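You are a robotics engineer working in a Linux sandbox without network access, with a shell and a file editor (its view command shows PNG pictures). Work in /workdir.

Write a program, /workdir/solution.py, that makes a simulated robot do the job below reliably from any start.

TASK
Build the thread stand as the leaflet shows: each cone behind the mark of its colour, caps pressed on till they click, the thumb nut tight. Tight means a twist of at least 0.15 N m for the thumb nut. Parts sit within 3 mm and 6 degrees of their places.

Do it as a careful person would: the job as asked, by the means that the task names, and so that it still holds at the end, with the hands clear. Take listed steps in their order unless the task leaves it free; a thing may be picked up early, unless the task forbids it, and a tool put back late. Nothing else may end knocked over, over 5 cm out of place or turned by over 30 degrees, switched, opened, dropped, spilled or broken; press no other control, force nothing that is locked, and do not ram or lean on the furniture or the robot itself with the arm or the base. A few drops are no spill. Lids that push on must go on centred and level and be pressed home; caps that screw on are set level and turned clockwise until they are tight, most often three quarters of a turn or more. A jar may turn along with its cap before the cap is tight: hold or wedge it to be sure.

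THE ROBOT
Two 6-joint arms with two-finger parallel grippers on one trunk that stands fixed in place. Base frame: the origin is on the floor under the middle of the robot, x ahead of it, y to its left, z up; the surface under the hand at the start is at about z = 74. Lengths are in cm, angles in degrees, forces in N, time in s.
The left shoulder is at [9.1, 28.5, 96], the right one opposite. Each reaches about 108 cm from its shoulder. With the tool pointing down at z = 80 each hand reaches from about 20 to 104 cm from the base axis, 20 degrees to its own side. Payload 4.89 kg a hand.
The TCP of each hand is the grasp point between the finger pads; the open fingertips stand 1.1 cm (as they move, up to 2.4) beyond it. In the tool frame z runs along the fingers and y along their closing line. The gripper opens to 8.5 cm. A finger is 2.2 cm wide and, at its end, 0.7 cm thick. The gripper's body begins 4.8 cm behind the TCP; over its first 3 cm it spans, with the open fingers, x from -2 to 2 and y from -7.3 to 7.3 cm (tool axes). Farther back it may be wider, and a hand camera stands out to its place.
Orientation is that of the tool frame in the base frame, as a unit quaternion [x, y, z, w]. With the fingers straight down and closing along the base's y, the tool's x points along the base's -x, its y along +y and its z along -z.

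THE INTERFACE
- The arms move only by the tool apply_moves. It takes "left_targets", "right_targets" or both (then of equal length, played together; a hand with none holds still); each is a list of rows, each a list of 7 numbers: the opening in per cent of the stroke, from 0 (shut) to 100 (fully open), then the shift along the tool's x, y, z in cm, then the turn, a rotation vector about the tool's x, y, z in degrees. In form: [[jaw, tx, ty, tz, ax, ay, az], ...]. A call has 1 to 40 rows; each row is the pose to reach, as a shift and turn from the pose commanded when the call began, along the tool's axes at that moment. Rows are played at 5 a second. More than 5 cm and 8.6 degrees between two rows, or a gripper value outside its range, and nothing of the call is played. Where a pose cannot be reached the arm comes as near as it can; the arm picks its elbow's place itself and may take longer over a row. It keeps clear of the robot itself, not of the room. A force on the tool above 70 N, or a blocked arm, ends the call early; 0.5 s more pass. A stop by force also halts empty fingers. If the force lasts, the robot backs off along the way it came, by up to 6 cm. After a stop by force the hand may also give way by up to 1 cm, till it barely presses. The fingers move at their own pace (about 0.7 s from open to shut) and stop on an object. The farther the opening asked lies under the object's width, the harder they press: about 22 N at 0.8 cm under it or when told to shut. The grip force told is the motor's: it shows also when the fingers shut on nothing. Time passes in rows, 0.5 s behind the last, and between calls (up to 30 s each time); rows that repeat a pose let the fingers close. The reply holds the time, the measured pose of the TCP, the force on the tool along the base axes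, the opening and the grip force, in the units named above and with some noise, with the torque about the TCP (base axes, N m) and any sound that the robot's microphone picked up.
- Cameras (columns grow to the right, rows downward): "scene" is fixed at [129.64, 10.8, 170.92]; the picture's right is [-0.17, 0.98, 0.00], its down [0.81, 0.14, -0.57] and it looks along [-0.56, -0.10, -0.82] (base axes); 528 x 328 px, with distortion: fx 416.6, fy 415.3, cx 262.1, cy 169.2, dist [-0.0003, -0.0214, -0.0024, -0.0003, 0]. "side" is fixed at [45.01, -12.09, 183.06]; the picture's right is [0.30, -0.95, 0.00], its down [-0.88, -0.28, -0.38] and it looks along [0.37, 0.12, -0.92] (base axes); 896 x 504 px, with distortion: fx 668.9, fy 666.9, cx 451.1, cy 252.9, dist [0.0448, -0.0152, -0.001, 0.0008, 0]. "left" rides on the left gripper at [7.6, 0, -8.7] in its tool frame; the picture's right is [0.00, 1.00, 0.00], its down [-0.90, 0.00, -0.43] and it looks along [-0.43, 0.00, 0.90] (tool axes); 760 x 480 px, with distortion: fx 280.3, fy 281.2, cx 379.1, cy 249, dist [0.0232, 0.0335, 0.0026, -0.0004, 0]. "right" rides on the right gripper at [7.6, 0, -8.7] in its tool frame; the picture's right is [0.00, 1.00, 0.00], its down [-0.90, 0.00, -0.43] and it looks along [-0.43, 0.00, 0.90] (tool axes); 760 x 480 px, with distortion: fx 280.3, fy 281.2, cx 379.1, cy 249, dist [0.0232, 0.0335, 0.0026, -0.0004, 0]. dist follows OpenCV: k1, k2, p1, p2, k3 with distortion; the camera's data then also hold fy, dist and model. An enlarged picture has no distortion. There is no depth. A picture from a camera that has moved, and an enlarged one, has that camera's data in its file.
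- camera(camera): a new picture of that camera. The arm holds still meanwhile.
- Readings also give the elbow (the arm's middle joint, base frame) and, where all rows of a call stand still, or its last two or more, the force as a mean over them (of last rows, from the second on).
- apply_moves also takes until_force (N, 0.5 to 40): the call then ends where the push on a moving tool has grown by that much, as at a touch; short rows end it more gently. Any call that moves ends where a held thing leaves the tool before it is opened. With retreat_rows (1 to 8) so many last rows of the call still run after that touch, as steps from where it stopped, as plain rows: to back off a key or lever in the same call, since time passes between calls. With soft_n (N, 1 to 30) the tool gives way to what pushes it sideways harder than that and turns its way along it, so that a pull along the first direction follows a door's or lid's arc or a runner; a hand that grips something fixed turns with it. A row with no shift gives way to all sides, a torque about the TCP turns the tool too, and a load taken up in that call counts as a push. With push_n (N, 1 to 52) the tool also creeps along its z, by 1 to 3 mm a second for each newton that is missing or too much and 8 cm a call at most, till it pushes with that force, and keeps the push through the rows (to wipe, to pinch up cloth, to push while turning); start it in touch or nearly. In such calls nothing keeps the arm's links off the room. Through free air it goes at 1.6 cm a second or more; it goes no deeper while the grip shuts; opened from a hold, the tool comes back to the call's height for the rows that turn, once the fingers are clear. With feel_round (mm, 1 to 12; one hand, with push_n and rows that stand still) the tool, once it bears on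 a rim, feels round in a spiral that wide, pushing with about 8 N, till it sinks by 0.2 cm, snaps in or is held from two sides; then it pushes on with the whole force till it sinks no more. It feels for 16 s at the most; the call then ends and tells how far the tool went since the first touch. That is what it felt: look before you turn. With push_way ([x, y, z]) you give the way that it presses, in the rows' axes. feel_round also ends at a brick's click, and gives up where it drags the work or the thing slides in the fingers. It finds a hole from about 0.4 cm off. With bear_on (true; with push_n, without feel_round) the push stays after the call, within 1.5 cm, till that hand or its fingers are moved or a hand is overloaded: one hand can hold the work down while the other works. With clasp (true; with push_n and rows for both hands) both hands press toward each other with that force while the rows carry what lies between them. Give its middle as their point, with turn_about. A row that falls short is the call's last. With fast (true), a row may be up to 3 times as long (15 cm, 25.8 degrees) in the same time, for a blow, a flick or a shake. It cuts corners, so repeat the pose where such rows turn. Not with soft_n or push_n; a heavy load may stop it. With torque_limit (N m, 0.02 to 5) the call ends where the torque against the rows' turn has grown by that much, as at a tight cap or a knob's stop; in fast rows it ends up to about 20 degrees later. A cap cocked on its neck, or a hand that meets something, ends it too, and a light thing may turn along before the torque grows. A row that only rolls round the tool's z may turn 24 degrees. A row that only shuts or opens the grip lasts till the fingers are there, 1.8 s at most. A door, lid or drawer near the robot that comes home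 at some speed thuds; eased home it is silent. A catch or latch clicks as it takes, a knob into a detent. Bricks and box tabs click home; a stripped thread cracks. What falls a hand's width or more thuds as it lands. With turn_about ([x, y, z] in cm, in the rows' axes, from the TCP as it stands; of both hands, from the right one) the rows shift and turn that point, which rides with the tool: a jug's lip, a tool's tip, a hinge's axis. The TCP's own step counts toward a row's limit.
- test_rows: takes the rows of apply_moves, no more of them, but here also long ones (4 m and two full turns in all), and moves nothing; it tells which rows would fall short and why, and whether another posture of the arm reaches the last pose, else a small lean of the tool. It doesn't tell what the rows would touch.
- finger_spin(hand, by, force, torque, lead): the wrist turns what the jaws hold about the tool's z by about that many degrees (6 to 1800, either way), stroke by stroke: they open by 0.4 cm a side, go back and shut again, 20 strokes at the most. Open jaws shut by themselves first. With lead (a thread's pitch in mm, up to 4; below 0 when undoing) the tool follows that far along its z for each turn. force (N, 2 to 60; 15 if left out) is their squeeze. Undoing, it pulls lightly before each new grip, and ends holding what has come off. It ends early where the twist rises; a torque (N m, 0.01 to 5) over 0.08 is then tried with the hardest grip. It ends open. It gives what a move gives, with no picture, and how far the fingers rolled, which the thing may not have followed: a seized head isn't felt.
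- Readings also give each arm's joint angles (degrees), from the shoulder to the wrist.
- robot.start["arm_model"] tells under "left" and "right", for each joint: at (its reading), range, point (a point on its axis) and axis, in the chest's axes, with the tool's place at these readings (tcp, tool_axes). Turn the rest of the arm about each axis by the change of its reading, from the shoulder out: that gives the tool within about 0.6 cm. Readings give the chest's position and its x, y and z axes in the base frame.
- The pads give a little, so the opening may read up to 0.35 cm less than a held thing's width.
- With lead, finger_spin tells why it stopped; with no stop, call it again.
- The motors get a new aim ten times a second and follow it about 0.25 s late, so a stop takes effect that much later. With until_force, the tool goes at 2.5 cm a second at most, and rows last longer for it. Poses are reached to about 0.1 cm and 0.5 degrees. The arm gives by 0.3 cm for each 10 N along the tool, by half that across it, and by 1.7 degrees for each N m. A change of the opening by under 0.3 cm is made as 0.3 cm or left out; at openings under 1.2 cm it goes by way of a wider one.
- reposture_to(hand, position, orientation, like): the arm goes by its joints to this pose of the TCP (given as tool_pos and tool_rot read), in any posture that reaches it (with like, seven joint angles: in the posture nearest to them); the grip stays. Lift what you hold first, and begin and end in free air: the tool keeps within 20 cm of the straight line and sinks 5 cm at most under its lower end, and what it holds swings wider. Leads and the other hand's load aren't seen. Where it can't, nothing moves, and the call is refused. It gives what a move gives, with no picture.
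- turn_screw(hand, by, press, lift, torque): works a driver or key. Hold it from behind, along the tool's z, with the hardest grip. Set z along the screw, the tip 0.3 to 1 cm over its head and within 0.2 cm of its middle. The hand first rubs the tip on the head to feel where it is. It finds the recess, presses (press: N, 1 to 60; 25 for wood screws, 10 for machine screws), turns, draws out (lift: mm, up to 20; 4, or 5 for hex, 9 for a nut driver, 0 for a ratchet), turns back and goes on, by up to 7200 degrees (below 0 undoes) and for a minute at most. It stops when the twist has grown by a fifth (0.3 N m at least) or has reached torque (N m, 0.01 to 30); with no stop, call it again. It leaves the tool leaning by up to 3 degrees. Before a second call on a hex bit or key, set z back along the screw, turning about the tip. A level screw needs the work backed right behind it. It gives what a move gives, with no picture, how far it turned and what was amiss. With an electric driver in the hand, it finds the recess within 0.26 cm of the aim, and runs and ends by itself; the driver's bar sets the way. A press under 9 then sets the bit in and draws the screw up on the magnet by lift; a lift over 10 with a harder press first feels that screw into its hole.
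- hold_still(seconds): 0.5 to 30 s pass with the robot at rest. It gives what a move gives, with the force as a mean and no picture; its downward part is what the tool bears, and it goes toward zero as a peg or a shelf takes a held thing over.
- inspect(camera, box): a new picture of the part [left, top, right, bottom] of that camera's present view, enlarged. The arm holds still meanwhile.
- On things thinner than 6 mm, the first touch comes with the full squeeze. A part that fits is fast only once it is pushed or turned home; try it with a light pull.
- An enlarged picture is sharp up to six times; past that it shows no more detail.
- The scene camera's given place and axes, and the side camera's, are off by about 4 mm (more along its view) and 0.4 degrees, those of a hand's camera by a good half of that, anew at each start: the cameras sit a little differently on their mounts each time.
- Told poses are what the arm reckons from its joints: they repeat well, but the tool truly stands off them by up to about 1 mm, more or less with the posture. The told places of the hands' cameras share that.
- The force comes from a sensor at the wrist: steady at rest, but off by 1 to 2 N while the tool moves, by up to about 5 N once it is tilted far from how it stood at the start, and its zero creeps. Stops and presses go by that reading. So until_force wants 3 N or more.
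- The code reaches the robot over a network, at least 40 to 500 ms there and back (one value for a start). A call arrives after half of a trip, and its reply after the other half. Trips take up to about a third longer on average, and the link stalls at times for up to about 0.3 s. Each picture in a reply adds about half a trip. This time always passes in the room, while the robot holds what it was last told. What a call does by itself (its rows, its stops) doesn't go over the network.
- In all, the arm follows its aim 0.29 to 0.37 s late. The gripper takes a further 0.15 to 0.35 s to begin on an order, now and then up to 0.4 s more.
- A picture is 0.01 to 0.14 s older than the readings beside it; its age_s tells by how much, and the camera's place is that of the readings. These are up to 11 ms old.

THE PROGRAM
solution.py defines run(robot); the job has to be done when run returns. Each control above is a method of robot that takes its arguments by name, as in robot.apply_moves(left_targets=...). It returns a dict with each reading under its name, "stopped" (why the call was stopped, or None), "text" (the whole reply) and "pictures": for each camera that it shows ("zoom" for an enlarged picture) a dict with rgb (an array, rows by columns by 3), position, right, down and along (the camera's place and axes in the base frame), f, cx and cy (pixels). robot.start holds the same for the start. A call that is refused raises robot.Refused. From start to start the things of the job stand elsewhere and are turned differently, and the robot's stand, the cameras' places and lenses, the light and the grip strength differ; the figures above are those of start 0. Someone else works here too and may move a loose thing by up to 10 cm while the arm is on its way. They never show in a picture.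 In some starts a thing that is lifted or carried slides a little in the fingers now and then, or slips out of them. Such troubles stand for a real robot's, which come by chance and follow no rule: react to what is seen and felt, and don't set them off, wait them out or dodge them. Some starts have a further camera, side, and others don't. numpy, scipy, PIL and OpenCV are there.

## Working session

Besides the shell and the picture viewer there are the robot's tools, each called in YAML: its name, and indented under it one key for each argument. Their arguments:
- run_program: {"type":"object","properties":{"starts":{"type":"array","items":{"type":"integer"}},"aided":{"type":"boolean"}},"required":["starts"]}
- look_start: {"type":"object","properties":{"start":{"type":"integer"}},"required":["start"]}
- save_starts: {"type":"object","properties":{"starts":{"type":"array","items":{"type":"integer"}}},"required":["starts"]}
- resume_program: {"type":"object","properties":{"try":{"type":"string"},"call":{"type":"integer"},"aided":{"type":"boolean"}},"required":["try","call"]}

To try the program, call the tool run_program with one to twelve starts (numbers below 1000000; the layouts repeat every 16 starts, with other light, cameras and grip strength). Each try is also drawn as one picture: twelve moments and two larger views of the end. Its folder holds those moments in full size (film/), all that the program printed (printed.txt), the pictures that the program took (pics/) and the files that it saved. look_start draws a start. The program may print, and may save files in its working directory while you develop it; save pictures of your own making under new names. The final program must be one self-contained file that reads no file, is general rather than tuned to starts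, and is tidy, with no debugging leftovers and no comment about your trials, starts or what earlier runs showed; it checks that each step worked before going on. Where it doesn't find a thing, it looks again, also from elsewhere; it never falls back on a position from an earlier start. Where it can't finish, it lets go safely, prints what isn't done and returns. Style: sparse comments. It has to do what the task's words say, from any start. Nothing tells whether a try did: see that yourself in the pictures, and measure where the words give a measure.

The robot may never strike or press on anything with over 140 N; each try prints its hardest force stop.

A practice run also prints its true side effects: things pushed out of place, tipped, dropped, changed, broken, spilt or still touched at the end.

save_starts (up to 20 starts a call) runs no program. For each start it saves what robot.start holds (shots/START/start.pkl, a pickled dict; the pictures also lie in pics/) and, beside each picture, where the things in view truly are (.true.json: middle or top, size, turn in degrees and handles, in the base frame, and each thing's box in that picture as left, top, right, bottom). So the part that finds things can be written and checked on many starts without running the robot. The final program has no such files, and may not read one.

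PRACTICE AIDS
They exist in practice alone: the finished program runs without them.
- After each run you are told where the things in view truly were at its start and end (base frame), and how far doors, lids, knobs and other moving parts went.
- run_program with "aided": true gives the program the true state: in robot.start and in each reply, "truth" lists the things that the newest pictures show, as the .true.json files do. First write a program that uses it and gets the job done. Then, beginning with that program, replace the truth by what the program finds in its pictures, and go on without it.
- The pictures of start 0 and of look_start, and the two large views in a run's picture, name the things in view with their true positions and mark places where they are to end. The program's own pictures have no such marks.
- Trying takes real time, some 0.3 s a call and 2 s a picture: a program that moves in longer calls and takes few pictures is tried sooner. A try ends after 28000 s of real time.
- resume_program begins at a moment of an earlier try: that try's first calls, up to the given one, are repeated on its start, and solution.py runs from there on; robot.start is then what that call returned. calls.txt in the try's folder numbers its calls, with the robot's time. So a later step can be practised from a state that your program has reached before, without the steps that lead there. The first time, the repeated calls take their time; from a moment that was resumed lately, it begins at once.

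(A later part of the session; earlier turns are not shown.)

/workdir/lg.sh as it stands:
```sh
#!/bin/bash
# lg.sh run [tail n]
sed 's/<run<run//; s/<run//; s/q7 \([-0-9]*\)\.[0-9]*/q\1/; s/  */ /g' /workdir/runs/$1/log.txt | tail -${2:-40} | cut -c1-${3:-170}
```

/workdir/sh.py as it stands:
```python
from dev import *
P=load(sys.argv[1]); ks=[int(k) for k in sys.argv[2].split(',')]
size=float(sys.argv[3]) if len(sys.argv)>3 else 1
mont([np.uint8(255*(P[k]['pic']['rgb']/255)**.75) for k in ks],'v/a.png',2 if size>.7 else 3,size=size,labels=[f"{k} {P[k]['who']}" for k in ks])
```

```bash
cd /workdir; ./lg.sh 010_start0 42; python3 sh.py 010_start0 -4,-3,-2,-1
```

```text
 . 39.30 r probe<take<fit_mast [ 66.48 -11.02 77.07] [95.5 45. ] g 2.07 F [0.3 1.1 2.8] T -0.03 q83
 . 41.20 r grip<take<fit_mast [ 66.48 -11.02 77.07] [94.9 45. ] g 1.20 F [-0.1 1.3 2.3] T -0.10 q83
gap 1.20
 . 43.00 r move<fit_mast [ 66.45 -11.04 80.01] [95. 44.9] g 1.20 F [0.2 1.6 0.9] T -0.02 q83
 . 46.10 r move<fit_mast [ 66.42 -11.14 99.62] [95.3 44.9] g 1.20 F [-0.8 1.3 0.5] T -0.14 q83
 . 50.40 r move<fit_mast [ 74.65 -5.92 101.33] [179.1 -45. ] g 1.20 F [-1.2 -0.9 -0.7] T 0.09 q17
 . 52.90 r move<carry<fit_mast [ 92.62 -6.13 100.36] [179.3 -45. ] g 1.20 F [-0.3 -0.4 1.2] T 0.05 q13
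 . 54.50 r move<fit_mast [92.62 -6.1 94.64] [179.3 -45. ] g 1.20 F [-1. -1. 0.5] T 0.11 q13
 PIC 5 right fit_mast
held mast [0. 0. 0. 0. 4. 0.] [ 0. -0.02 -0.02 -0.1 3.86 0.01] 0.75
 PIC 6 right fit_mast
held mast [0. 0. 0. 0. 0. 0.] [ 0.02 0.02 0.02 0.05 -0.11 -0.01] 0.57
socket [94.71 -6.21 78.5 ] -0.61 0.74339026
 . 57.00 r move<settle<fit_mast [92.57 -6.02 92.62] [179.2 -48.5] g 1.20 F [-0.4 -0.9 1. ] T 0.10 q12
 . 58.60 r probe<fit_mast [92.56 -6.03 92.06] [179.2 -49. ] g 1.20 F [ 0.2 -1.2 2.6] T 0.12 q12 TOUCH
mast in [ 0.08 0.01 -0.02]
 . 60.30 r grip<fit_mast [92.56 -6.03 92.08] [179.3 -48.6] g 3.04 F [-0.1 -1.5 1.9] T 0.17 q12
 . 62.20 r move<fit_mast [87.35 -6.05 96.63] [179.3 -48.6] g 3.04 F [-0.1 -1.1 0.4] T 0.14 q13
 . 63.60 r move<rise<call [87.31 -6.06 99.64] [179.3 -48.6] g 3.04 F [ 0. -0.5 0.5] T 0.05 q13
 . 69.10 r move<overlook<locate [68.32 -6.66 97.15] [-13.9 7.3] g 8.51 F [-0.1 0.1 -0.7] T 0.03 q-146
 . 70.80 r move<overlook<locate [65.71 -6.77 96.77] [ 8.8 15.2] g 8.51 F [-0.1 -0.1 -0.4] T 0.00 q-168
 PIC 7 right overlook
locate guide [68.15 -7.16 74.41] 185.70 0.76054394
 . 74.70 r move<rise<call [65.74 -6.77 98.6 ] [ 8.8 15.2] g 8.51 F [-0.3 -0.4 -0.5] T 0.01 q-168
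 . 80.20 r move<take<fit_guide [65.71 -6.82 98.6 ] [-159. 30.8] g 3.65 F [ 0.7 0.2 -1.4] T 0.00 q-1
 . 82.20 r move<take<fit_guide [68.5 -7.18 89.38] [-174.1 32.2] g 3.65 F [ 0.2 0.8 -0.7] T 0.04 q9
 . 86.70 r probe<take<fit_guide [68.49 -7.07 81.3 ] [-174.1 32.2] g 3.65 F [-0.7 0.8 -0.1] T 0.06 q9
 PIC 8 right take
take [68.2 -7.15 74.43] 185.83 0.43
 . 88.60 r move<settle<take [68.54 -7.07 79.27] [-174.1 32.2] g 3.65 F [-0.1 0. -0.6] T 0.00 q9
 . 90.50 r probe<take<fit_guide [68.54 -7.08 77.3 ] [-174.1 32.2] g 3.65 F [ 0.2 0.4 -1. ] T 0.03 q9
 . 92.30 r grip<take<fit_guide [68.55 -7.16 77.32] [-174.1 32.2] g 2.20 F [-0.2 0.4 -1.2] T 0.03 q9
gap 2.20
 . 94.20 r move<fit_guide [68.51 -7.16 80.33] [-174.1 32.2] g 2.20 F [-1.1 0.3 -2.4] T 0.01 q9
 PIC 9 right fit_guide
 . 96.70 r move<rise<fit_guide [68.53 -7.16 89.48] [-174.1 32.3] g 2.20 F [-0.5 0.1 -1.7] T -0.02 q9
 . 101.90 r move<fit_guide [70.27 -6.06 99.66] [-8.7 32.4] g 2.20 F [-0.5 -0.3 -1.6] T 0.03 q-151
 . 103.20 r move<fit_guide [ 70.36 -6.01 100.11] [-0.8 32.4] g 2.20 F [-0.1 0.1 -0.7] T -0.01 q-159
 . 105.80 r move<carry<fit_guide [ 91.54 -6.2 100. ] [-0.9 32.2] g 2.20 F [-0.1 0.3 0.1] T -0.02 q-164
 PIC 10 right fit_guide
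 PIC 11 right fit_guide
CHECKPOINT guide 46
```

View /workdir/v/a.png

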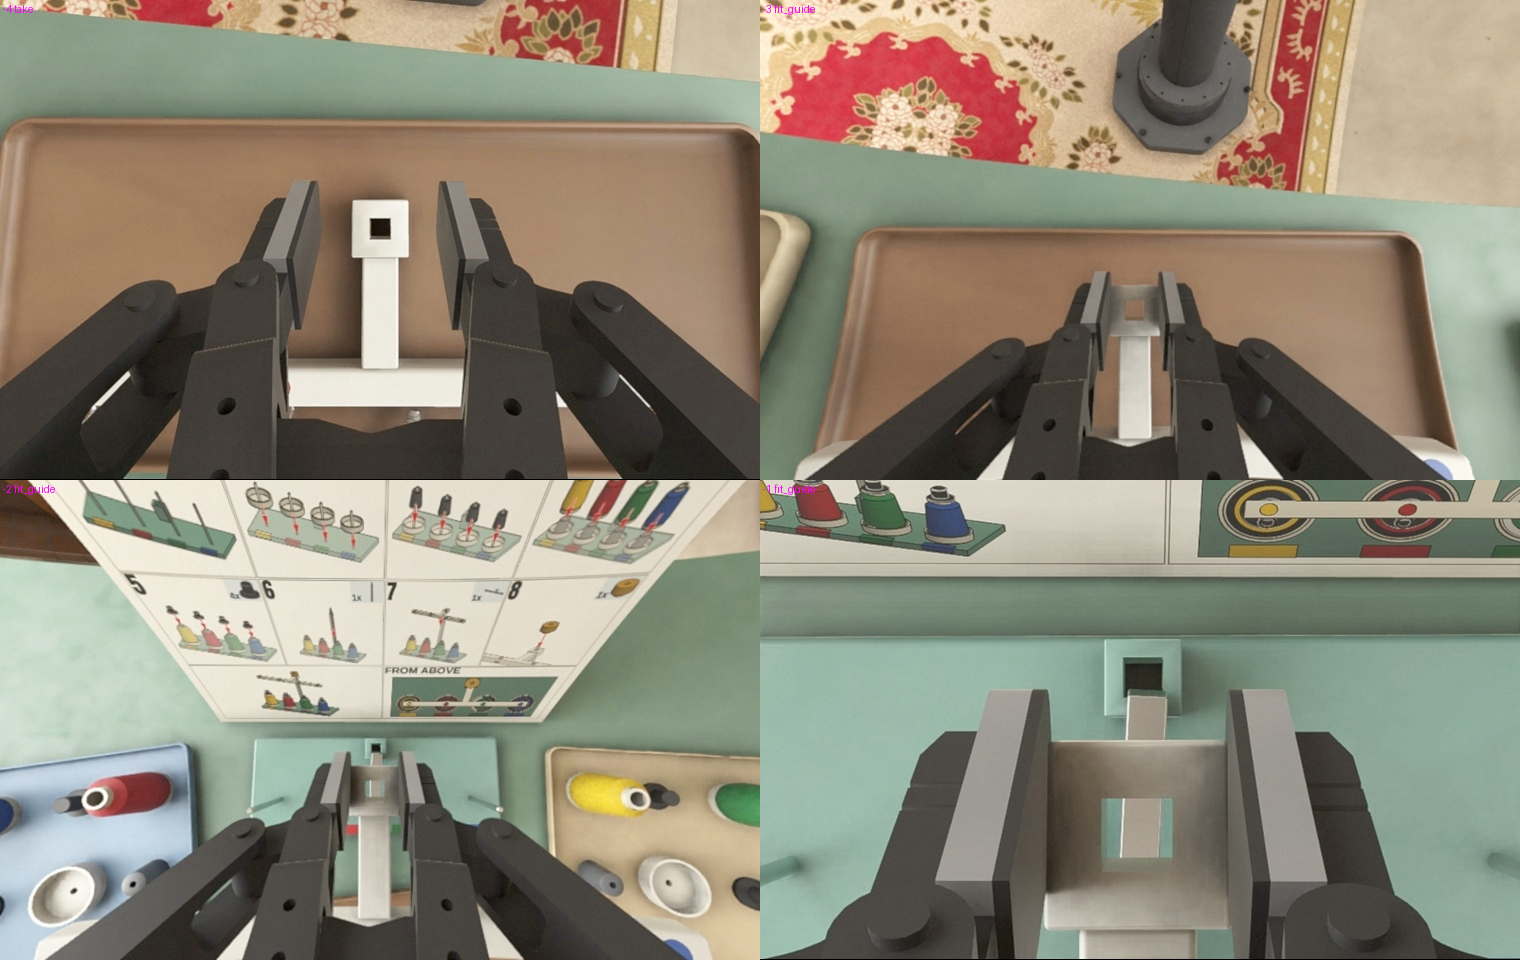

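```bash
cd /workdir && wc -l src/*.py && cat src/00_head.py src/10_core.py
```

```text
   36 src/00_head.py
  187 src/10_core.py
  112 src/20_parts.py
   95 src/30_fixtures.py
  195 src/40_arm.py
  299 src/50_job.py
   77 src/60_top.py
 1001 total
"""Builds the overlocker thread stand: cups, holders, cones, caps, mast, thread guide, thumb nut.

The hands work leaning forward with their cameras on top: that reaches the stand, and the
camera then looks down the axis of the part in the fingers. Lengths in cm, angles in degrees.
"""
import itertools

import cv2
import numpy as np
from scipy.spatial.transform import Rotation

UP = np.array([0.0, 0.0, 1.0])
TABLE = 74.0
FLOOR = TABLE + 0.4
DECK = TABLE + 1.5
PIN_TOP = TABLE + 10.1
SOCKET_TOP = TABLE + 4.5
CLEAR = PIN_TOP + 2.5
PIN_PLACES = (11.7, 3.9, -3.9, -11.7)
SOCKET_BEHIND = 6.0
SEATS = {"cup": DECK, "holder": DECK + 0.4, "cone": DECK + 0.4, "cap": DECK + 7.4}
SHOULDER = DECK + 17.0
STUD_TOP = DECK + 19.7
STROKE = 8.5
LEAN = 40.0
HUES = {"red": 355.0, "yellow": 48.0, "green": 132.0, "blue": 222.0}


class Setback(Exception):
    """A step went wrong in a way that another attempt may mend."""


class GiveUp(Exception):
    """The job cannot go on."""


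def unit(v):
    return v / (np.linalg.norm(v, axis=-1, keepdims=True) + 1e-12)


def rotation(degrees):
    return Rotation.from_rotvec(degrees, degrees=True).as_matrix()


def yawed(degrees):
    return rotation([0.0, 0.0, degrees])


def wrap(degrees):
    return (degrees + 180.0) % 360.0 - 180.0


def at(xy, z):
    return np.array([xy[0], xy[1], z], float)


def apart(a, b):
    return float(np.hypot(a[0] - b[0], a[1] - b[1]))


# ---------------------------------------------------------------- pictures

class View:
    """A picture with its camera; mount is the camera's measured offset from its told place."""

    def __init__(self, picture, mount=(0.0,) * 6):
        told = np.column_stack([picture["right"], picture["down"], picture["along"]])
        self.axes = told @ rotation(mount[3:])
        self.eye = np.array(picture["position"]) + told @ mount[:3]
        self.focal = np.array([picture["f"], picture.get("fy", picture["f"])])
        self.centre = np.array([picture["cx"], picture["cy"]])
        self.dist = picture.get("dist", np.zeros(5))
        self.rgb = cv2.GaussianBlur(np.float32(picture["rgb"]), (0, 0), 0.8)
        self.log = np.log(self.rgb + 20.0)

    def pixels(self, points):
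        local = (np.asarray(points) - self.eye) @ self.axes
        x, y = np.moveaxis(local[..., :2] / np.maximum(local[..., 2:], 0.1), -1, 0)
        k1, k2, p1, p2 = self.dist[:4]
        r2 = np.minimum(x * x + y * y, 4.0)
        gain = 1 + k1 * r2 + k2 * r2 * r2
        u = x * gain + 2 * p1 * x * y + p2 * (r2 + 2 * x * x)
        v = y * gain + 2 * p2 * x * y + p1 * (r2 + 2 * y * y)
        return np.stack([u, v], -1) * self.focal + self.centre

    def scale(self, point):
        """Pixels per cm at a point."""
        return self.focal[0] / max((point - self.eye) @ self.axes[:, 2], 1.0)

    def shows(self, points):
        uv = self.pixels(points)
        return np.all((uv > 2) & (uv < np.array(self.rgb.shape[1::-1]) - 3), -1)

    def sample(self, image, uv):
        return cv2.remap(image, np.float32(uv), None, cv2.INTER_LINEAR, borderMode=cv2.BORDER_REPLICATE)

    def colour(self, points):
        return np.median(self.sample(self.rgb, self.pixels(points)[None])[0], 0)


def ring(radius, height=0.0, count=48, sign=0):
    """Outline rows: point, direction, and the sign of the step in brightness towards its left (0: any)."""
    a = np.arange(count) * 2 * np.pi / count
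    zero = np.zeros(count)
    return np.column_stack([radius * np.cos(a), radius * np.sin(a), zero + height,
                            -np.sin(a), np.cos(a), zero, zero + sign])


def line(start, end, count=12, sign=0):
    start, end = np.array(start, float), np.array(end, float)
    points = start + np.outer((np.arange(count) + 0.5) / count, end - start)
    return np.column_stack([points, np.tile(unit(end - start), (count, 1)), np.full(count, sign)])


def square(half, height=0.0, count=10, sign=0):
    corners = [(half, -half, height), (half, half, height), (-half, half, height), (-half, -half, height)]
    return np.vstack([line(corners[k - 1], corners[k], count, sign) for k in range(4)])


def placed(outline, origin, axes=np.eye(3)):
    return np.column_stack([outline[:, :3] @ axes.T + origin, outline[:, 3:6] @ axes.T, outline[:, 6]])


def edge_profiles(view, outline, reach):
    """Strength of the picture's edges across each outline point, from -reach to reach pixels."""
    uv = view.pixels(outline[:, :3])
    along = unit(view.pixels(outline[:, :3] + 0.01 * outline[:, 3:6]) - uv)
    normal = np.column_stack([along[:, 1], -along[:, 0]])
    steps = np.arange(-reach - 1, reach + 2)
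    across = uv[:, None] + steps[None, :, None] * normal[:, None]
    values = sum(view.sample(view.log, across + k * along[:, None]) for k in (-1.5, 0, 1.5)) / 3
    change = (values[:, 2:] - values[:, :-2]) / 2
    sign = outline[:, 6:7]
    strength = np.where(sign == 0, np.sqrt(np.mean(change ** 2, 2)), np.maximum(sign * change.mean(2), 0))
    return strength * view.shows(outline[:, :3])[:, None], normal


def fit_outline(view, outline_of, start, spread, reaches=(8, 5, 3, 3)):
    """Fits the parameters of an outline to the picture's edges; also gives the share of it that was found."""
    start, spread = np.array(start, float), np.array(spread, float)
    x = start.copy()
    for reach in reaches:
        outline = outline_of(x)
        strength, normal = edge_profiles(view, outline, reach + 1)
        steps = np.arange(-reach, reach + 1)
        peak = 1 + np.argmax(strength[:, 1:-1] * np.exp(-0.5 * (steps / reach) ** 2), 1)
        before, top, after = (strength[np.arange(len(peak)), peak + k] for k in (-1, 0, 1))
        offset = steps[peak - 1] + np.clip((after - before) / (2 * (2 * top - before - after) + 1e-9), -0.5, 0.5)
        trust = top ** 2 / (top ** 2 + 0.02 ** 2) * (top >= np.maximum(before, after))
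        uv = view.pixels(outline[:, :3])
        slopes = np.column_stack([np.sum((view.pixels(outline_of(x + 0.01 * d)[:, :3]) - uv) * normal, 1) * 100
                                  for d in np.diag(spread)])
        step = np.zeros(len(x))
        for width in np.geomspace(reach, 0.3 + 0.15 * reach, 6):
            weight = trust / (1 + ((offset - slopes @ step) / width) ** 2) ** 2 / 4
            step = np.linalg.solve(slopes.T @ (weight[:, None] * slopes) + np.eye(len(x)),
                                   slopes.T @ (weight * offset) - (x - start) / spread)
        x += step * spread
    matched = np.sum((np.abs(offset - slopes @ step) < 1.5) & (trust > 0.2))
    return x, float(matched / max(np.sum(view.shows(outline[:, :3])), 0.5 * len(outline)))


def best_pose(view, outline, origins, axes, blur=1.2):
    """Of many poses, the number of the one that lays the outline best on the picture's edges."""
    turned = np.swapaxes(axes, -1, -2)
    points = origins[:, None] + outline[:, :3] @ turned
    uv = view.pixels(points)
    along = unit(view.pixels(points + 0.01 * outline[:, 3:6] @ turned) - uv)
    smooth = cv2.GaussianBlur(view.log, (0, 0), blur)
    right, down = (view.sample(cv2.Sobel(smooth, cv2.CV_32F, *order) / 8, uv) for order in ((1, 0), (0, 1)))
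    change = right * along[..., 1:] - down * along[..., :1]
    sign = outline[:, 6]
    strength = np.where(sign == 0, np.sqrt(np.mean(change ** 2, 2)), np.maximum(sign * change.mean(2), 0))
    return int(np.argmax(np.sum(strength / (strength + 0.05 / blur), 1)))


def grid(*spans):
    """All combinations of values, each kind given as (half range, step)."""
    ticks = [np.arange(-round(half / step), round(half / step) + 1) * step for half, step in spans]
    return np.stack(np.meshgrid(*ticks, indexing="ij"), -1).reshape(-1, len(spans))


class Plan:
    """A picture's edges as seen from above, on level planes between two corners."""

    def __init__(self, view, low, high, pitch):
        self.view, self.pitch, self.fields = view, pitch, {}
        self.cells = np.stack(np.meshgrid(*[np.arange(low[k], high[k], pitch) for k in (0, 1)], indexing="ij"), -1)

    def field(self, height):
        """Cosine and sine of twice the edges' direction, weighted by their strength."""
        if height not in self.fields:
            points = np.dstack([self.cells, np.full(self.cells.shape[:2], height)])
            flat = self.view.sample(self.view.log, self.view.pixels(points))
            flat = cv2.GaussianBlur(flat, (0, 0), 0.5)
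            gx, gy = (cv2.Sobel(flat, cv2.CV_32F, *order) / 8 for order in ((0, 1), (1, 0)))
            xx, yy, xy = (gx * gx).mean(2), (gy * gy).mean(2), (gx * gy).mean(2)
            strength = np.sqrt(xx + yy) + 1e-6
            weight = np.float32(self.view.shows(points) / (strength * (strength + 0.02)))
            self.fields[height] = [cv2.GaussianBlur(part * weight, (0, 0), 0.6) for part in (yy - xx, -2 * xy)]
        return self.fields[height]

    def votes(self, outline, height):
        """For each cell, how well the outline about it lies on the edges, from -1 to 1."""
        index = np.rint(outline[:, :2] / self.pitch).astype(int)
        half = np.abs(index).max(0)
        angle = 2 * np.arctan2(outline[:, 4], outline[:, 3])
        total = 0.0
        for field, wave in zip(self.field(height), (np.cos, np.sin)):
            kernel = np.zeros(2 * half + 1, np.float32)
            np.add.at(kernel, tuple((index + half).T), wave(angle) / len(angle))
            total = total + cv2.filter2D(field, -1, kernel, borderType=cv2.BORDER_CONSTANT)
        return total

    def search(self, outline, height, yaws):
        """The best vote for a flat outline, with its place and turn."""
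        results = []
        for yaw in yaws:
            votes = self.votes(placed(outline, np.zeros(3), yawed(yaw)), height)
            results.append((votes.max(), self.cells.reshape(-1, 2)[votes.argmax()], yaw))
        return max(results, key=lambda result: result[0])
```

```bash
cd /workdir && cat src/20_parts.py src/30_fixtures.py
```

```text
# ---------------------------------------------------------------- round parts

class Shape:
    """A turned part: its outer profile and further visible rings, as (radius, height), and how it is gripped."""

    def __init__(self, profile, rings, marks, grip_height, width, opening):
        self.profile = np.array(profile)
        self.rings, self.marks = rings, marks
        self.radius, self.height = self.profile.max(0)
        self.columns = [((r0 + r1) / 2 + 0.1, h1) for (r0, _), (r1, h1) in zip(profile, profile[1:])]
        self.pivot = UP * min(grip_height + 0.7, self.height)
        self.grip_height, self.width, self.opening = grip_height, width, opening

    def radius_at(self, height):
        return np.interp(height, self.profile[:, 1], self.profile[:, 0], left=0.0, right=0.0)

    def outline(self, origin, axes, eye):
        """The edges that can be seen from an eye, in the part's own frame."""
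        eye = (eye - origin) @ axes
        rows = [ring(radius, height, int(16 + 20 * radius)) for radius, height in self.rings]
        for (r0, h0), (r1, h1) in zip(self.profile, self.profile[1:]):
            cosine = (r0 + (r1 - r0) * (eye[2] - h0) / (h1 - h0)) / (np.hypot(*eye[:2]) + 1e-9)
            if h1 - h0 > 1.0 and abs(cosine) < 0.9:
                for a in np.arctan2(eye[1], eye[0]) + np.arccos(cosine) * np.array([1, -1]):
                    rows.append(line(*[(r * np.cos(a), r * np.sin(a), h) for r, h in ((r0, h0), (r1, h1))], int(4 * (h1 - h0))))
        rows = np.vstack(rows)
        rays = rows[:, None, :3] + np.geomspace(0.15, 8.0, 16)[:, None] * unit(eye - rows[:, :3])[:, None]
        hidden = np.any(np.hypot(rays[..., 0], rays[..., 1]) < self.radius_at(rays[..., 2]) - 0.005, 1)
        bore = (rows[:, 2] > 0) & (np.hypot(rows[:, 0], rows[:, 1]) < self.radius_at(rows[:, 2]) - 1.0)
        return rows[~hidden | bore]


SHAPES = {
    "cup": Shape([(2.87, 0.0), (2.87, 1.4)], [(2.87, 0.0), (2.87, 1.4), (2.58, 1.4), (0.33, 0.4)],
                 [(2.87, 1.4), (2.58, 1.4), (0.33, 0.4)], 0.25, 5.7, 6.9),
    "holder": Shape([(1.5, 0.0), (1.17, 3.0)], [(1.5, 0.0), (1.17, 3.0), (0.33, 3.0)],
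                    [(1.5, 0.0), (1.17, 3.0), (0.33, 3.0)], 1.4, 2.6, 4.2),
    "cone": Shape([(2.38, 0.0), (1.97, 6.0), (1.07, 6.01), (1.07, 7.0)], [(2.38, 0.0), (1.97, 6.0), (1.07, 7.0), (0.73, 7.0)],
                  [(1.97, 6.0), (1.07, 7.0), (0.73, 7.0)], 3.6, 4.2, 5.8),
    "cap": Shape([(1.6, 0.0), (1.6, 0.25), (0.9, 0.5), (0.9, 1.85), (0.8, 2.0)], [(1.6, 0.25), (0.82, 2.0)],
                 [(1.6, 0.25), (0.82, 2.0)], 0.65, 1.8, 3.4),
    "nut": Shape([(1.4, 0.0), (1.4, 1.2)], [(1.4, 0.0), (1.4, 1.2), (0.33, 1.2)],
                 [(1.4, 1.2), (0.33, 1.2)], 0.25, 2.8, 4.2),
}


class Part:
    def __init__(self, kind, origin, axes=np.eye(3), colour=None):
        self.kind, self.origin, self.axes, self.colour = kind, origin, axes, colour


def hue_and_saturation(rgb):
    hue, saturation, _ = cv2.cvtColor(np.float32(rgb).reshape(1, 1, 3) / 255, cv2.COLOR_RGB2HSV)[0, 0]
    return hue, saturation


def colour_name(rgb):
    hue, saturation = hue_and_saturation(rgb)
    name = min(HUES, key=lambda name: abs(wrap(hue - HUES[name])))
    return name if saturation > 0.25 else None


def fit_part(view, kind, origin, spread=(0.3, 0.3, 0.1), reaches=(5, 3, 2)):
    outline = SHAPES[kind].outline(origin, np.eye(3), view.eye)
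    return fit_outline(view, lambda x: placed(outline, x), origin, spread, reaches)


def looks_like(view, kind, origin):
    """Whether the colours at this place suit the kind of part."""
    def shade(radius, height):
        return view.colour(origin + ring(radius, height, 16)[:, :3])

    shape = SHAPES[kind]
    ground = shade(shape.radius + 0.6, 0.0).mean()
    if kind == "cone":
        return colour_name(shade(1.5, 6.0)) is not None and shade(0.9, 7.0).min() > shade(1.5, 6.0).min()
    height = 0.4 if kind == "cup" else shape.height
    face, middle = shade({"cup": 1.2, "cap": 0.55}.get(kind, 0.8), height), shade(0.1, height)
    hole = middle.mean() < 0.88 * face.mean()
    hue, saturation = hue_and_saturation(face)
    if kind == "nut":
        return hole and saturation > 0.2 and 20 < hue < 75
    if kind == "cup":
        return hole and saturation < 0.3 and face.mean() > 0.8 * ground
    if kind == "holder":
        return hole and saturation < 0.25 and shade(1.35, 1.2).mean() < ground
    return not hole and shade(1.3, 0.35).mean() < 0.75 * ground


def find_parts(view, low, high):
    """The round parts that stand upright between two corners on the table."""
    plan = Plan(view, low, high, 0.1)
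    candidates = []
    for kind, shape in SHAPES.items():
        votes = np.mean([plan.votes(ring(radius, count=180), FLOOR - 0.1 + height) for radius, height in shape.marks], 0)
        peaks = (votes == cv2.dilate(votes, np.ones((15, 15)))) & (votes > 0.42)
        for xy, vote in zip(plan.cells[peaks], votes[peaks]):
            origin, found = fit_part(view, kind, at(xy, FLOOR - 0.1))
            if vote + found > 1.0 and looks_like(view, kind, origin):
                candidates.append((vote + found + 0.1 * shape.height, kind, origin))
    parts, covered = [], []
    for _, kind, origin in sorted(candidates, key=lambda c: -c[0]):
        middle = view.pixels(origin + UP * SHAPES[kind].height / 2)
        if any(cv2.pointPolygonTest(hull, tuple(map(float, middle)), False) > 0 for hull in covered):
            continue
        covered.append(cv2.convexHull(np.float32(view.pixels(
            origin + np.vstack([ring(*row)[:, :3] for row in SHAPES[kind].profile])))))
        colour = colour_name(view.colour(origin + ring(1.5, 6.0)[:, :3])) if kind == "cone" else None
        parts.append(Part(kind, origin, colour=colour))
    return parts


# ---------------------------------------------------------------- stand, mast and guide

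def path(corners, height=0.0, density=4.0, sign=0):
    points = [at(corner, height) for corner in corners]
    return np.vstack([line(a, b, max(4, int(density * apart(a, b))), sign) for a, b in zip(points, points[1:])])


def mirrored(half):
    """An outline that is the same on both sides of its x axis."""
    return np.vstack([half, half * [1, -1, 1, -1, 1, 1, 1]])


# The stand's origin is on its deck in the middle of the pins, x points away from the marks.
MARKS = np.vstack([path([(-4.15, y - 1.95), (-3.2, y - 1.95), (-3.2, y + 1.95), (-4.15, y + 1.95)], 0.0, 8) for y in PIN_PLACES])
RIM = mirrored(path([(-3.5, 15.5), (6.5, 15.5)], -0.2, 3))
SOCKET = np.vstack([square(1.2), square(0.62, sign=-1)])

# The guide's origin is under the middle of its hub, x points away from its bar.
HUB = np.vstack([square(1.1, 1.4), square(0.42, 1.4, 6, -1)])
BAR = mirrored(path([(-1.3, 0.7), (-5.3, 0.7), (-5.3, 13.0), (-6.7, 13.0), (-6.7, 0.0)], 1.2, 2))
DOTS = np.vstack([placed(ring(0.45, 1.2, 10), [-6.0, y, 0.0]) for y in PIN_PLACES])
GUIDE = np.vstack([HUB, BAR, DOTS])

# The lying mast's origin is the middle of its foot, x points to its stud.
MAST = mirrored(np.vstack([path([(0.0, 0.6), (17.0, 0.6)], 0.6, 2), path([(0.0, 0.0), (0.0, 0.6)], 0.6, 14),
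                           path([(17.0, 0.6), (17.0, 0.4), (18.4, 0.4), (18.4, 0.0)], 0.4, 8),
                           path([(18.5, 0.25), (19.6, 0.25)], 0.0, 8)]))

# Held, the mast's z points to its stud and its x to the camera.
MAST_FACE = mirrored(np.vstack([line((0.6, 0.6, 0.2), (0.6, 0.6, 10.5), 30), line((0.6, 0.0, 0.0), (0.6, 0.5, 0.0), 10),
                                line((0.6, 0.6, 15.0), (0.6, 0.6, 17.0), 6), line((0.6, 0.0, 17.0), (0.6, 0.55, 17.0), 8)]))


class Frame:
    """A part that is not round: its edges as seen in the hand, and how it is gripped."""

    def __init__(self, edges, pivot, width, opening):
        self.edges, self.pivot, self.width, self.opening = edges, np.array(pivot), width, opening

    def outline(self, *_):
        return self.edges


GRIPS = dict(SHAPES, mast=Frame(MAST_FACE, (0.25, 0.0, 12.8), 1.2, 2.1),
             guide=Frame(GUIDE, (0.0, 0.0, 1.0), 2.2, 3.6))


def fit_held(view, arm, search=True):
    """Fits how a part sits between the pads: it can slide along them and swivel about the closing line."""
    held, grip = arm.held, GRIPS[arm.held.kind]
    axes = arm.axes @ held.axes
    pivot = arm.point(held.origin) + axes @ grip.pivot
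    ways = np.array([np.cross(arm.axes[:, 1], axes[:, 2]), arm.axes[:, 1], axes[:, 2]])

    def pose(x):
        turned = rotation(x[..., 3:] @ ways) @ axes
        return pivot + x[..., :3] @ ways - turned @ grip.pivot, turned

    start, spread = np.zeros(6), [0.02, 0.05, 0.02, 0.2, 0.1, 0.2]
    if search:
        if held.kind == "mast":
            guesses = grid((0, 1), (0.1, 0.1), (1.5, 0.1), (0, 1), (14.0, 0.5), (0, 1))
            spread = [0.05, 0.05, 0.3, 0.3, 3.0, 0.3]
        else:
            guesses = grid((0.7, 0.05), (0.1, 0.05), (0.6, 0.2), (0, 1), (12.0, 4.0), (0, 1))
            spread = [0.2, 0.05, 0.2, 0.3, 3.0, 0.3]
        outline = grip.outline(*pose(start), view.eye)
        start = guesses[best_pose(view, outline, *pose(guesses), 0.025 * view.scale(pivot) + 0.3)]
    outline = grip.outline(*pose(start), view.eye)
    x, found = fit_outline(view, lambda x: placed(outline, *pose(x)), start, spread, (8, 5, 3, 2))
    note("held", held.kind, start, x, found)
    return arm.local(Part(held.kind, *pose(x), held.colour)), found


def fit_level(view, outline, origin, yaw, spread=(0.3, 0.3, 0.05, 1.0), reaches=(6, 4, 3, 2)):
    x, found = fit_outline(view, lambda x: placed(outline, x[:3], yawed(x[3])), np.r_[origin, yaw], spread, reaches)
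    return x[:3], x[3], found


def find_level(view, outline, level, low, high, yaws, pitch=0.15):
    """Looks for a thing whose origin is at a known level; gives its place, its turn and how well it fits."""
    height = level + np.median(outline[:, 2])
    vote, xy, yaw = Plan(view, low, high, pitch).search(outline, height, yaws)
    origin, yaw, found = fit_level(view, outline, at(xy, level), yaw)
    return origin, yaw, (vote + found) / 2


def find_pin(view, guess, radius=0.3):
    """The top of a chamfered pin near a guess."""
    outline = np.vstack([ring(radius, -0.1, 24), ring(radius - 0.1, 0.0, 16)])
    _, xy, _ = Plan(view, guess - 1.6, guess + 1.6, 0.025).search(np.vstack([ring(radius), ring(radius - 0.1)]),
                                                                  guess[2] - 0.05, [0.0])
    return fit_outline(view, lambda x: placed(outline, x), at(xy, guess[2]), [0.05, 0.05, 0.01], (3, 2, 2))
```

```bash
cd /workdir && cat src/40_arm.py
```

```text
# ---------------------------------------------------------------- arms

def attitude(heading, lean):
    """Tool axes with the camera on the side of the heading and the fingers leaning that way."""
    return yawed(heading) @ rotation([0.0, -lean, 0.0]) @ np.diag([1.0, -1.0, -1.0])


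def angles(axes):
    heading = np.degrees(np.arctan2(axes[0, 1], -axes[1, 1]))
    return heading, np.degrees(np.arctan2(axes[:, 2] @ yawed(heading)[:, 0], -axes[2, 2]))


def fingertip(gap):
    """How far the fingertips stand beyond the TCP."""
    return np.sqrt(5.715 ** 2 - (gap / 2 - 0.6) ** 2) - 3.298


def corner(gap, lean=LEAN):
    """The pads' lowest corner in the tool frame."""
    return np.array([-1.1 * np.sign(lean), 0.0, fingertip(gap)])


def pad_outline(gap):
    tip, rows = fingertip(gap), []
    for side in (1, -1):
        face = gap / 2 + 0.04
        inner, outer = side * (face + 0.14), side * (face + 0.65)
        rows += [line((1.1, inner, tip - 3.6), (1.1, inner, tip - 0.7), 16, -side),
                 line((1.1, outer, tip - 3.6), (1.1, outer, tip - 1.5), 12, side),
                 line((1.1, inner, tip - 3.75), (1.1, outer, tip - 3.75), 16, side),
                 line((1.0, inner, tip - 0.23), (1.0, outer, tip - 0.23), 12),
                 line((0.5, side * face, tip), (-0.5, side * face, tip), 8),
                 line((-1.1, side * face, tip - 3.4), (-1.1, side * face, tip - 0.8), 16)]
    return np.vstack(rows)


def hand_balls(gap):
    """Balls (x, y, z, radius) in the tool frame that cover the hand."""
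    tip, half = fingertip(gap), gap / 2
    shut = 1 - gap / STROKE
    knuckle = (half + 2.5, tip - 5.1)
    links = [((half + 0.35, tip - 0.3), (half + 0.35, tip - 3.5), 0.75, 0.4),
             ((half + 0.9, tip - 1.7), (half + 1.1, tip - 4.0), 0.4, 0.55),
             ((half + 0.9, tip - 4.3), knuckle, 0.8, 0.65),
             (knuckle, (6.2 - 0.7 * shut, -8.7 + 2.35 * shut), 0.8, 0.65),
             ((half + 0.75, tip - 4.45), (1.3, -7.75), 1.35, 0.65)]
    balls = [(x * wide, side * y, z, radius) for start, end, wide, radius in links
             for y, z in np.linspace(start, end, 6) for x in (-1, 0, 1) for side in (-1, 1)]
    balls += [(0, y, -8.2, 2.2) for y in (-2, 0, 2)] + [(0, 0, z, 4.3) for z in np.arange(-11.5, -27, -3)]
    return np.array(balls + [(8.3, 0, -10.2, 2.6)])


class Arm:
    def __init__(self, robot, side):
        self.robot, self.side = robot, side
        self.outward = 1 if side == "left" else -1
        start = robot.start
        self.root = np.array(start["chest position"]) + start["arm_model"][side]["point"][0]
        self.read(start)
        self.opening = STROKE
        self.mount = np.zeros(6)
        self.held = None
        self.heard = ""
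        picture = start["pictures"][side]
        self.lens = dict(picture, position=(picture["position"] - self.pos) @ self.axes,
                         **{name: picture[name] @ self.axes for name in ("right", "down", "along")})

    def read(self, reply):
        self.reply = reply
        self.pos = np.array(reply[self.side + "_tool_pos"], float)
        self.axes = Rotation.from_quat(reply[self.side + "_tool_rot"]).as_matrix()
        self.gap = reply[self.side + "_finger_gap"]
        self.force = np.array(reply.get(self.side + "_mean force", reply[self.side + "_ft_force"]))

    def point(self, local):
        return self.pos + self.axes @ local

    def local(self, part):
        return Part(part.kind, (part.origin - self.pos) @ self.axes, self.axes.T @ part.axes, part.colour)

    def reaches(self, pos, axes):
        """Whether the pose is in reach, with the wrist wound the way that it always is in this job."""
        bearing, stretch, roll = self.posture(pos, axes)
        return stretch > 1.2 and roll > 3.0 and 3.0 < self.outward * (self.wound(pos, axes) - bearing) < 300.0

    def posture(self, pos, axes):
        """The arm's bearing, the room left to its full stretch, and the room left to its last joint's stop."""
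        wrist = pos - 24.2 * axes[:, 2] - self.root
        offset = np.arcsin(min(1.0, 13.4 / np.hypot(*wrist[:2])))
        bearing = np.degrees(np.arctan2(wrist[1], wrist[0]) + self.outward * offset)
        ahead, across = yawed(bearing).T[:2]
        link = unit(np.cross(axes[:, 2], across))
        forearm_end = wrist - 10.0 * link
        roll = np.degrees(np.arccos(np.clip(-link @ axes[:, 0], -1, 1)))
        return bearing, 81.7 - np.hypot(forearm_end @ ahead, forearm_end[2]), 175.0 - roll

    def wound(self, pos, axes):
        """The heading, counted the way round that the wrist can turn."""
        bearing = self.posture(pos, axes)[0]
        return bearing + self.outward * ((self.outward * (angles(axes)[0] - bearing)) % 360.0)

    def leg(self, start, end, pace):
        (pos0, axes0), (pos1, axes1) = start, end
        first = np.array([self.wound(pos0, axes0), angles(axes0)[1]])
        last = np.array([self.wound(pos1, axes1), angles(axes1)[1]])
        twist0, twist1 = (Rotation.from_matrix(attitude(*a).T @ axes).as_rotvec(degrees=True)
                          for a, axes in ((first, axes0), (last, axes1)))
        turn = np.linalg.norm(last - first) + np.linalg.norm(twist1 - twist0)
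        count = int(max(np.linalg.norm(pos1 - pos0) / pace, turn / 8.0)) + 1
        return [(pos0 + t * (pos1 - pos0), attitude(*(first + t * (last - first))) @ rotation(twist0 + t * (twist1 - twist0)))
                for t in np.arange(1, count + 1) / count]

    def send(self, rows, **options):
        rows = [[100.0 * gap / STROKE] + [float(v) for v in row] for gap, *row in rows]
        self.read(self.robot.apply_moves(**{self.side + "_targets": rows}, **options))
        self.heard += " ".join(line for line in self.reply["text"].splitlines() if line.startswith("heard"))
        return self.reply["stopped"]

    def row(self, pos, axes, origin):
        turn = Rotation.from_matrix(origin[1].T @ axes).as_rotvec(degrees=True)
        return [self.opening, *((pos - origin[0]) @ origin[1]), *turn]

    def follow(self, *stations, pace=4.0, **options):
        """Moves through poses (position, axes); tells why it stopped short, if it did."""
        origin = (self.pos, self.axes)
        path = [pose for start, end in zip((origin,) + stations, stations) for pose in self.leg(start, end, pace)]
        while path:
            rows = list(itertools.takewhile(lambda row: np.linalg.norm(row[4:]) < 170,
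                                            (self.row(*pose, origin) for pose in path[:39])))
            origin, path = path[len(rows) - 1], path[len(rows):]
            stopped = self.send(rows + rows[-1:], **options)
            if stopped:
                return stopped
        return None

    def move(self, *stations, pace=4.0):
        for _ in range(2):
            stopped = self.follow(*stations, pace=pace)
            if stopped:
                raise Setback(f"the {self.side} arm was stopped: {stopped}")
            if np.linalg.norm(self.pos - stations[-1][0]) < 0.6:
                return
            stations = stations[-1:]
        raise Setback(f"the {self.side} arm did not get to its place")

    def settle(self, local, goal, axes, within=0.058):
        """Brings a point that rides with the tool as exactly over a goal as the arm's 1 mm steps allow."""
        for _ in range(5):
            askew = Rotation.from_matrix(self.axes.T @ axes).magnitude() > np.radians(0.55)
            miss = np.abs(self.point(local) - goal)
            if not askew and miss[:2].max() < within and miss[2] < 0.25:
                break
            aim = axes if askew else self.axes
            self.move((goal - aim @ local, aim), pace=2.0)

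    def probe(self, shift, force, pace=0.5):
        """A straight move that ends at a touch; tells whether it did."""
        return self.follow((self.pos + shift, self.axes), pace=pace, until_force=force) is not None

    def nudge(self, shift):
        """Shifts the aim, whether or not the tool can follow."""
        return self.send([[self.opening, *(shift @ self.axes * min(k / 3, 1.0)), 0, 0, 0] for k in range(1, 6)])

    def grip(self, gap):
        self.opening = float(np.clip(gap, 0.0, STROKE))
        self.send([[self.opening, 0, 0, 0, 0, 0, 0]] * 2)

    def look(self, points=None, margin=1.0):
        """A picture from the hand, enlarged around these points if there are any."""
        if points is None:
            return View(self.robot.camera(camera=self.side)["pictures"][self.side], self.mount)
        lens = View(self.lens, self.mount)
        local = (np.atleast_2d(points) - self.pos) @ self.axes
        uv = lens.pixels(local)
        size = np.array(lens.rgb.shape[1::-1], float)
        share = np.clip(np.max((np.ptp(uv, axis=0) + 2 * margin * lens.scale(local.mean(0))) / size), 1 / 6, 0.95)
        low = np.clip((uv.min(0) + uv.max(0) - share * size) / 2, 0, (1 - share) * size)
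        box = [int(v) for v in np.r_[low, low + share * size]]
        return View(self.robot.inspect(camera=self.side, box=box)["pictures"]["zoom"], self.mount)

    def calibrate(self):
        """Measures how the camera truly sits, from the open fingers in its picture."""
        pads = pad_outline(STROKE)
        view = self.look(placed(pads, self.pos, self.axes)[:, :3], 0.8)
        shifts = grid(*[(0.8, 0.08)] * 3)
        shift = shifts[best_pose(view, pads, self.pos + shifts, self.axes)]
        x, found = fit_outline(view, lambda x: placed(pads, self.pos + x[:3], rotation(x[3:]) @ self.axes),
                               np.r_[shift, 0, 0, 0], [0.3] * 3 + [0.15] * 3, (6, 4, 3, 2))
        if found > 0.6:
            back = rotation(-x[3:])
            eye = self.pos + back @ (view.eye - self.pos - x[:3])
            self.mount = np.r_[(eye - view.eye) @ view.axes, -x[3:] @ view.axes]
        return found > 0.6
```

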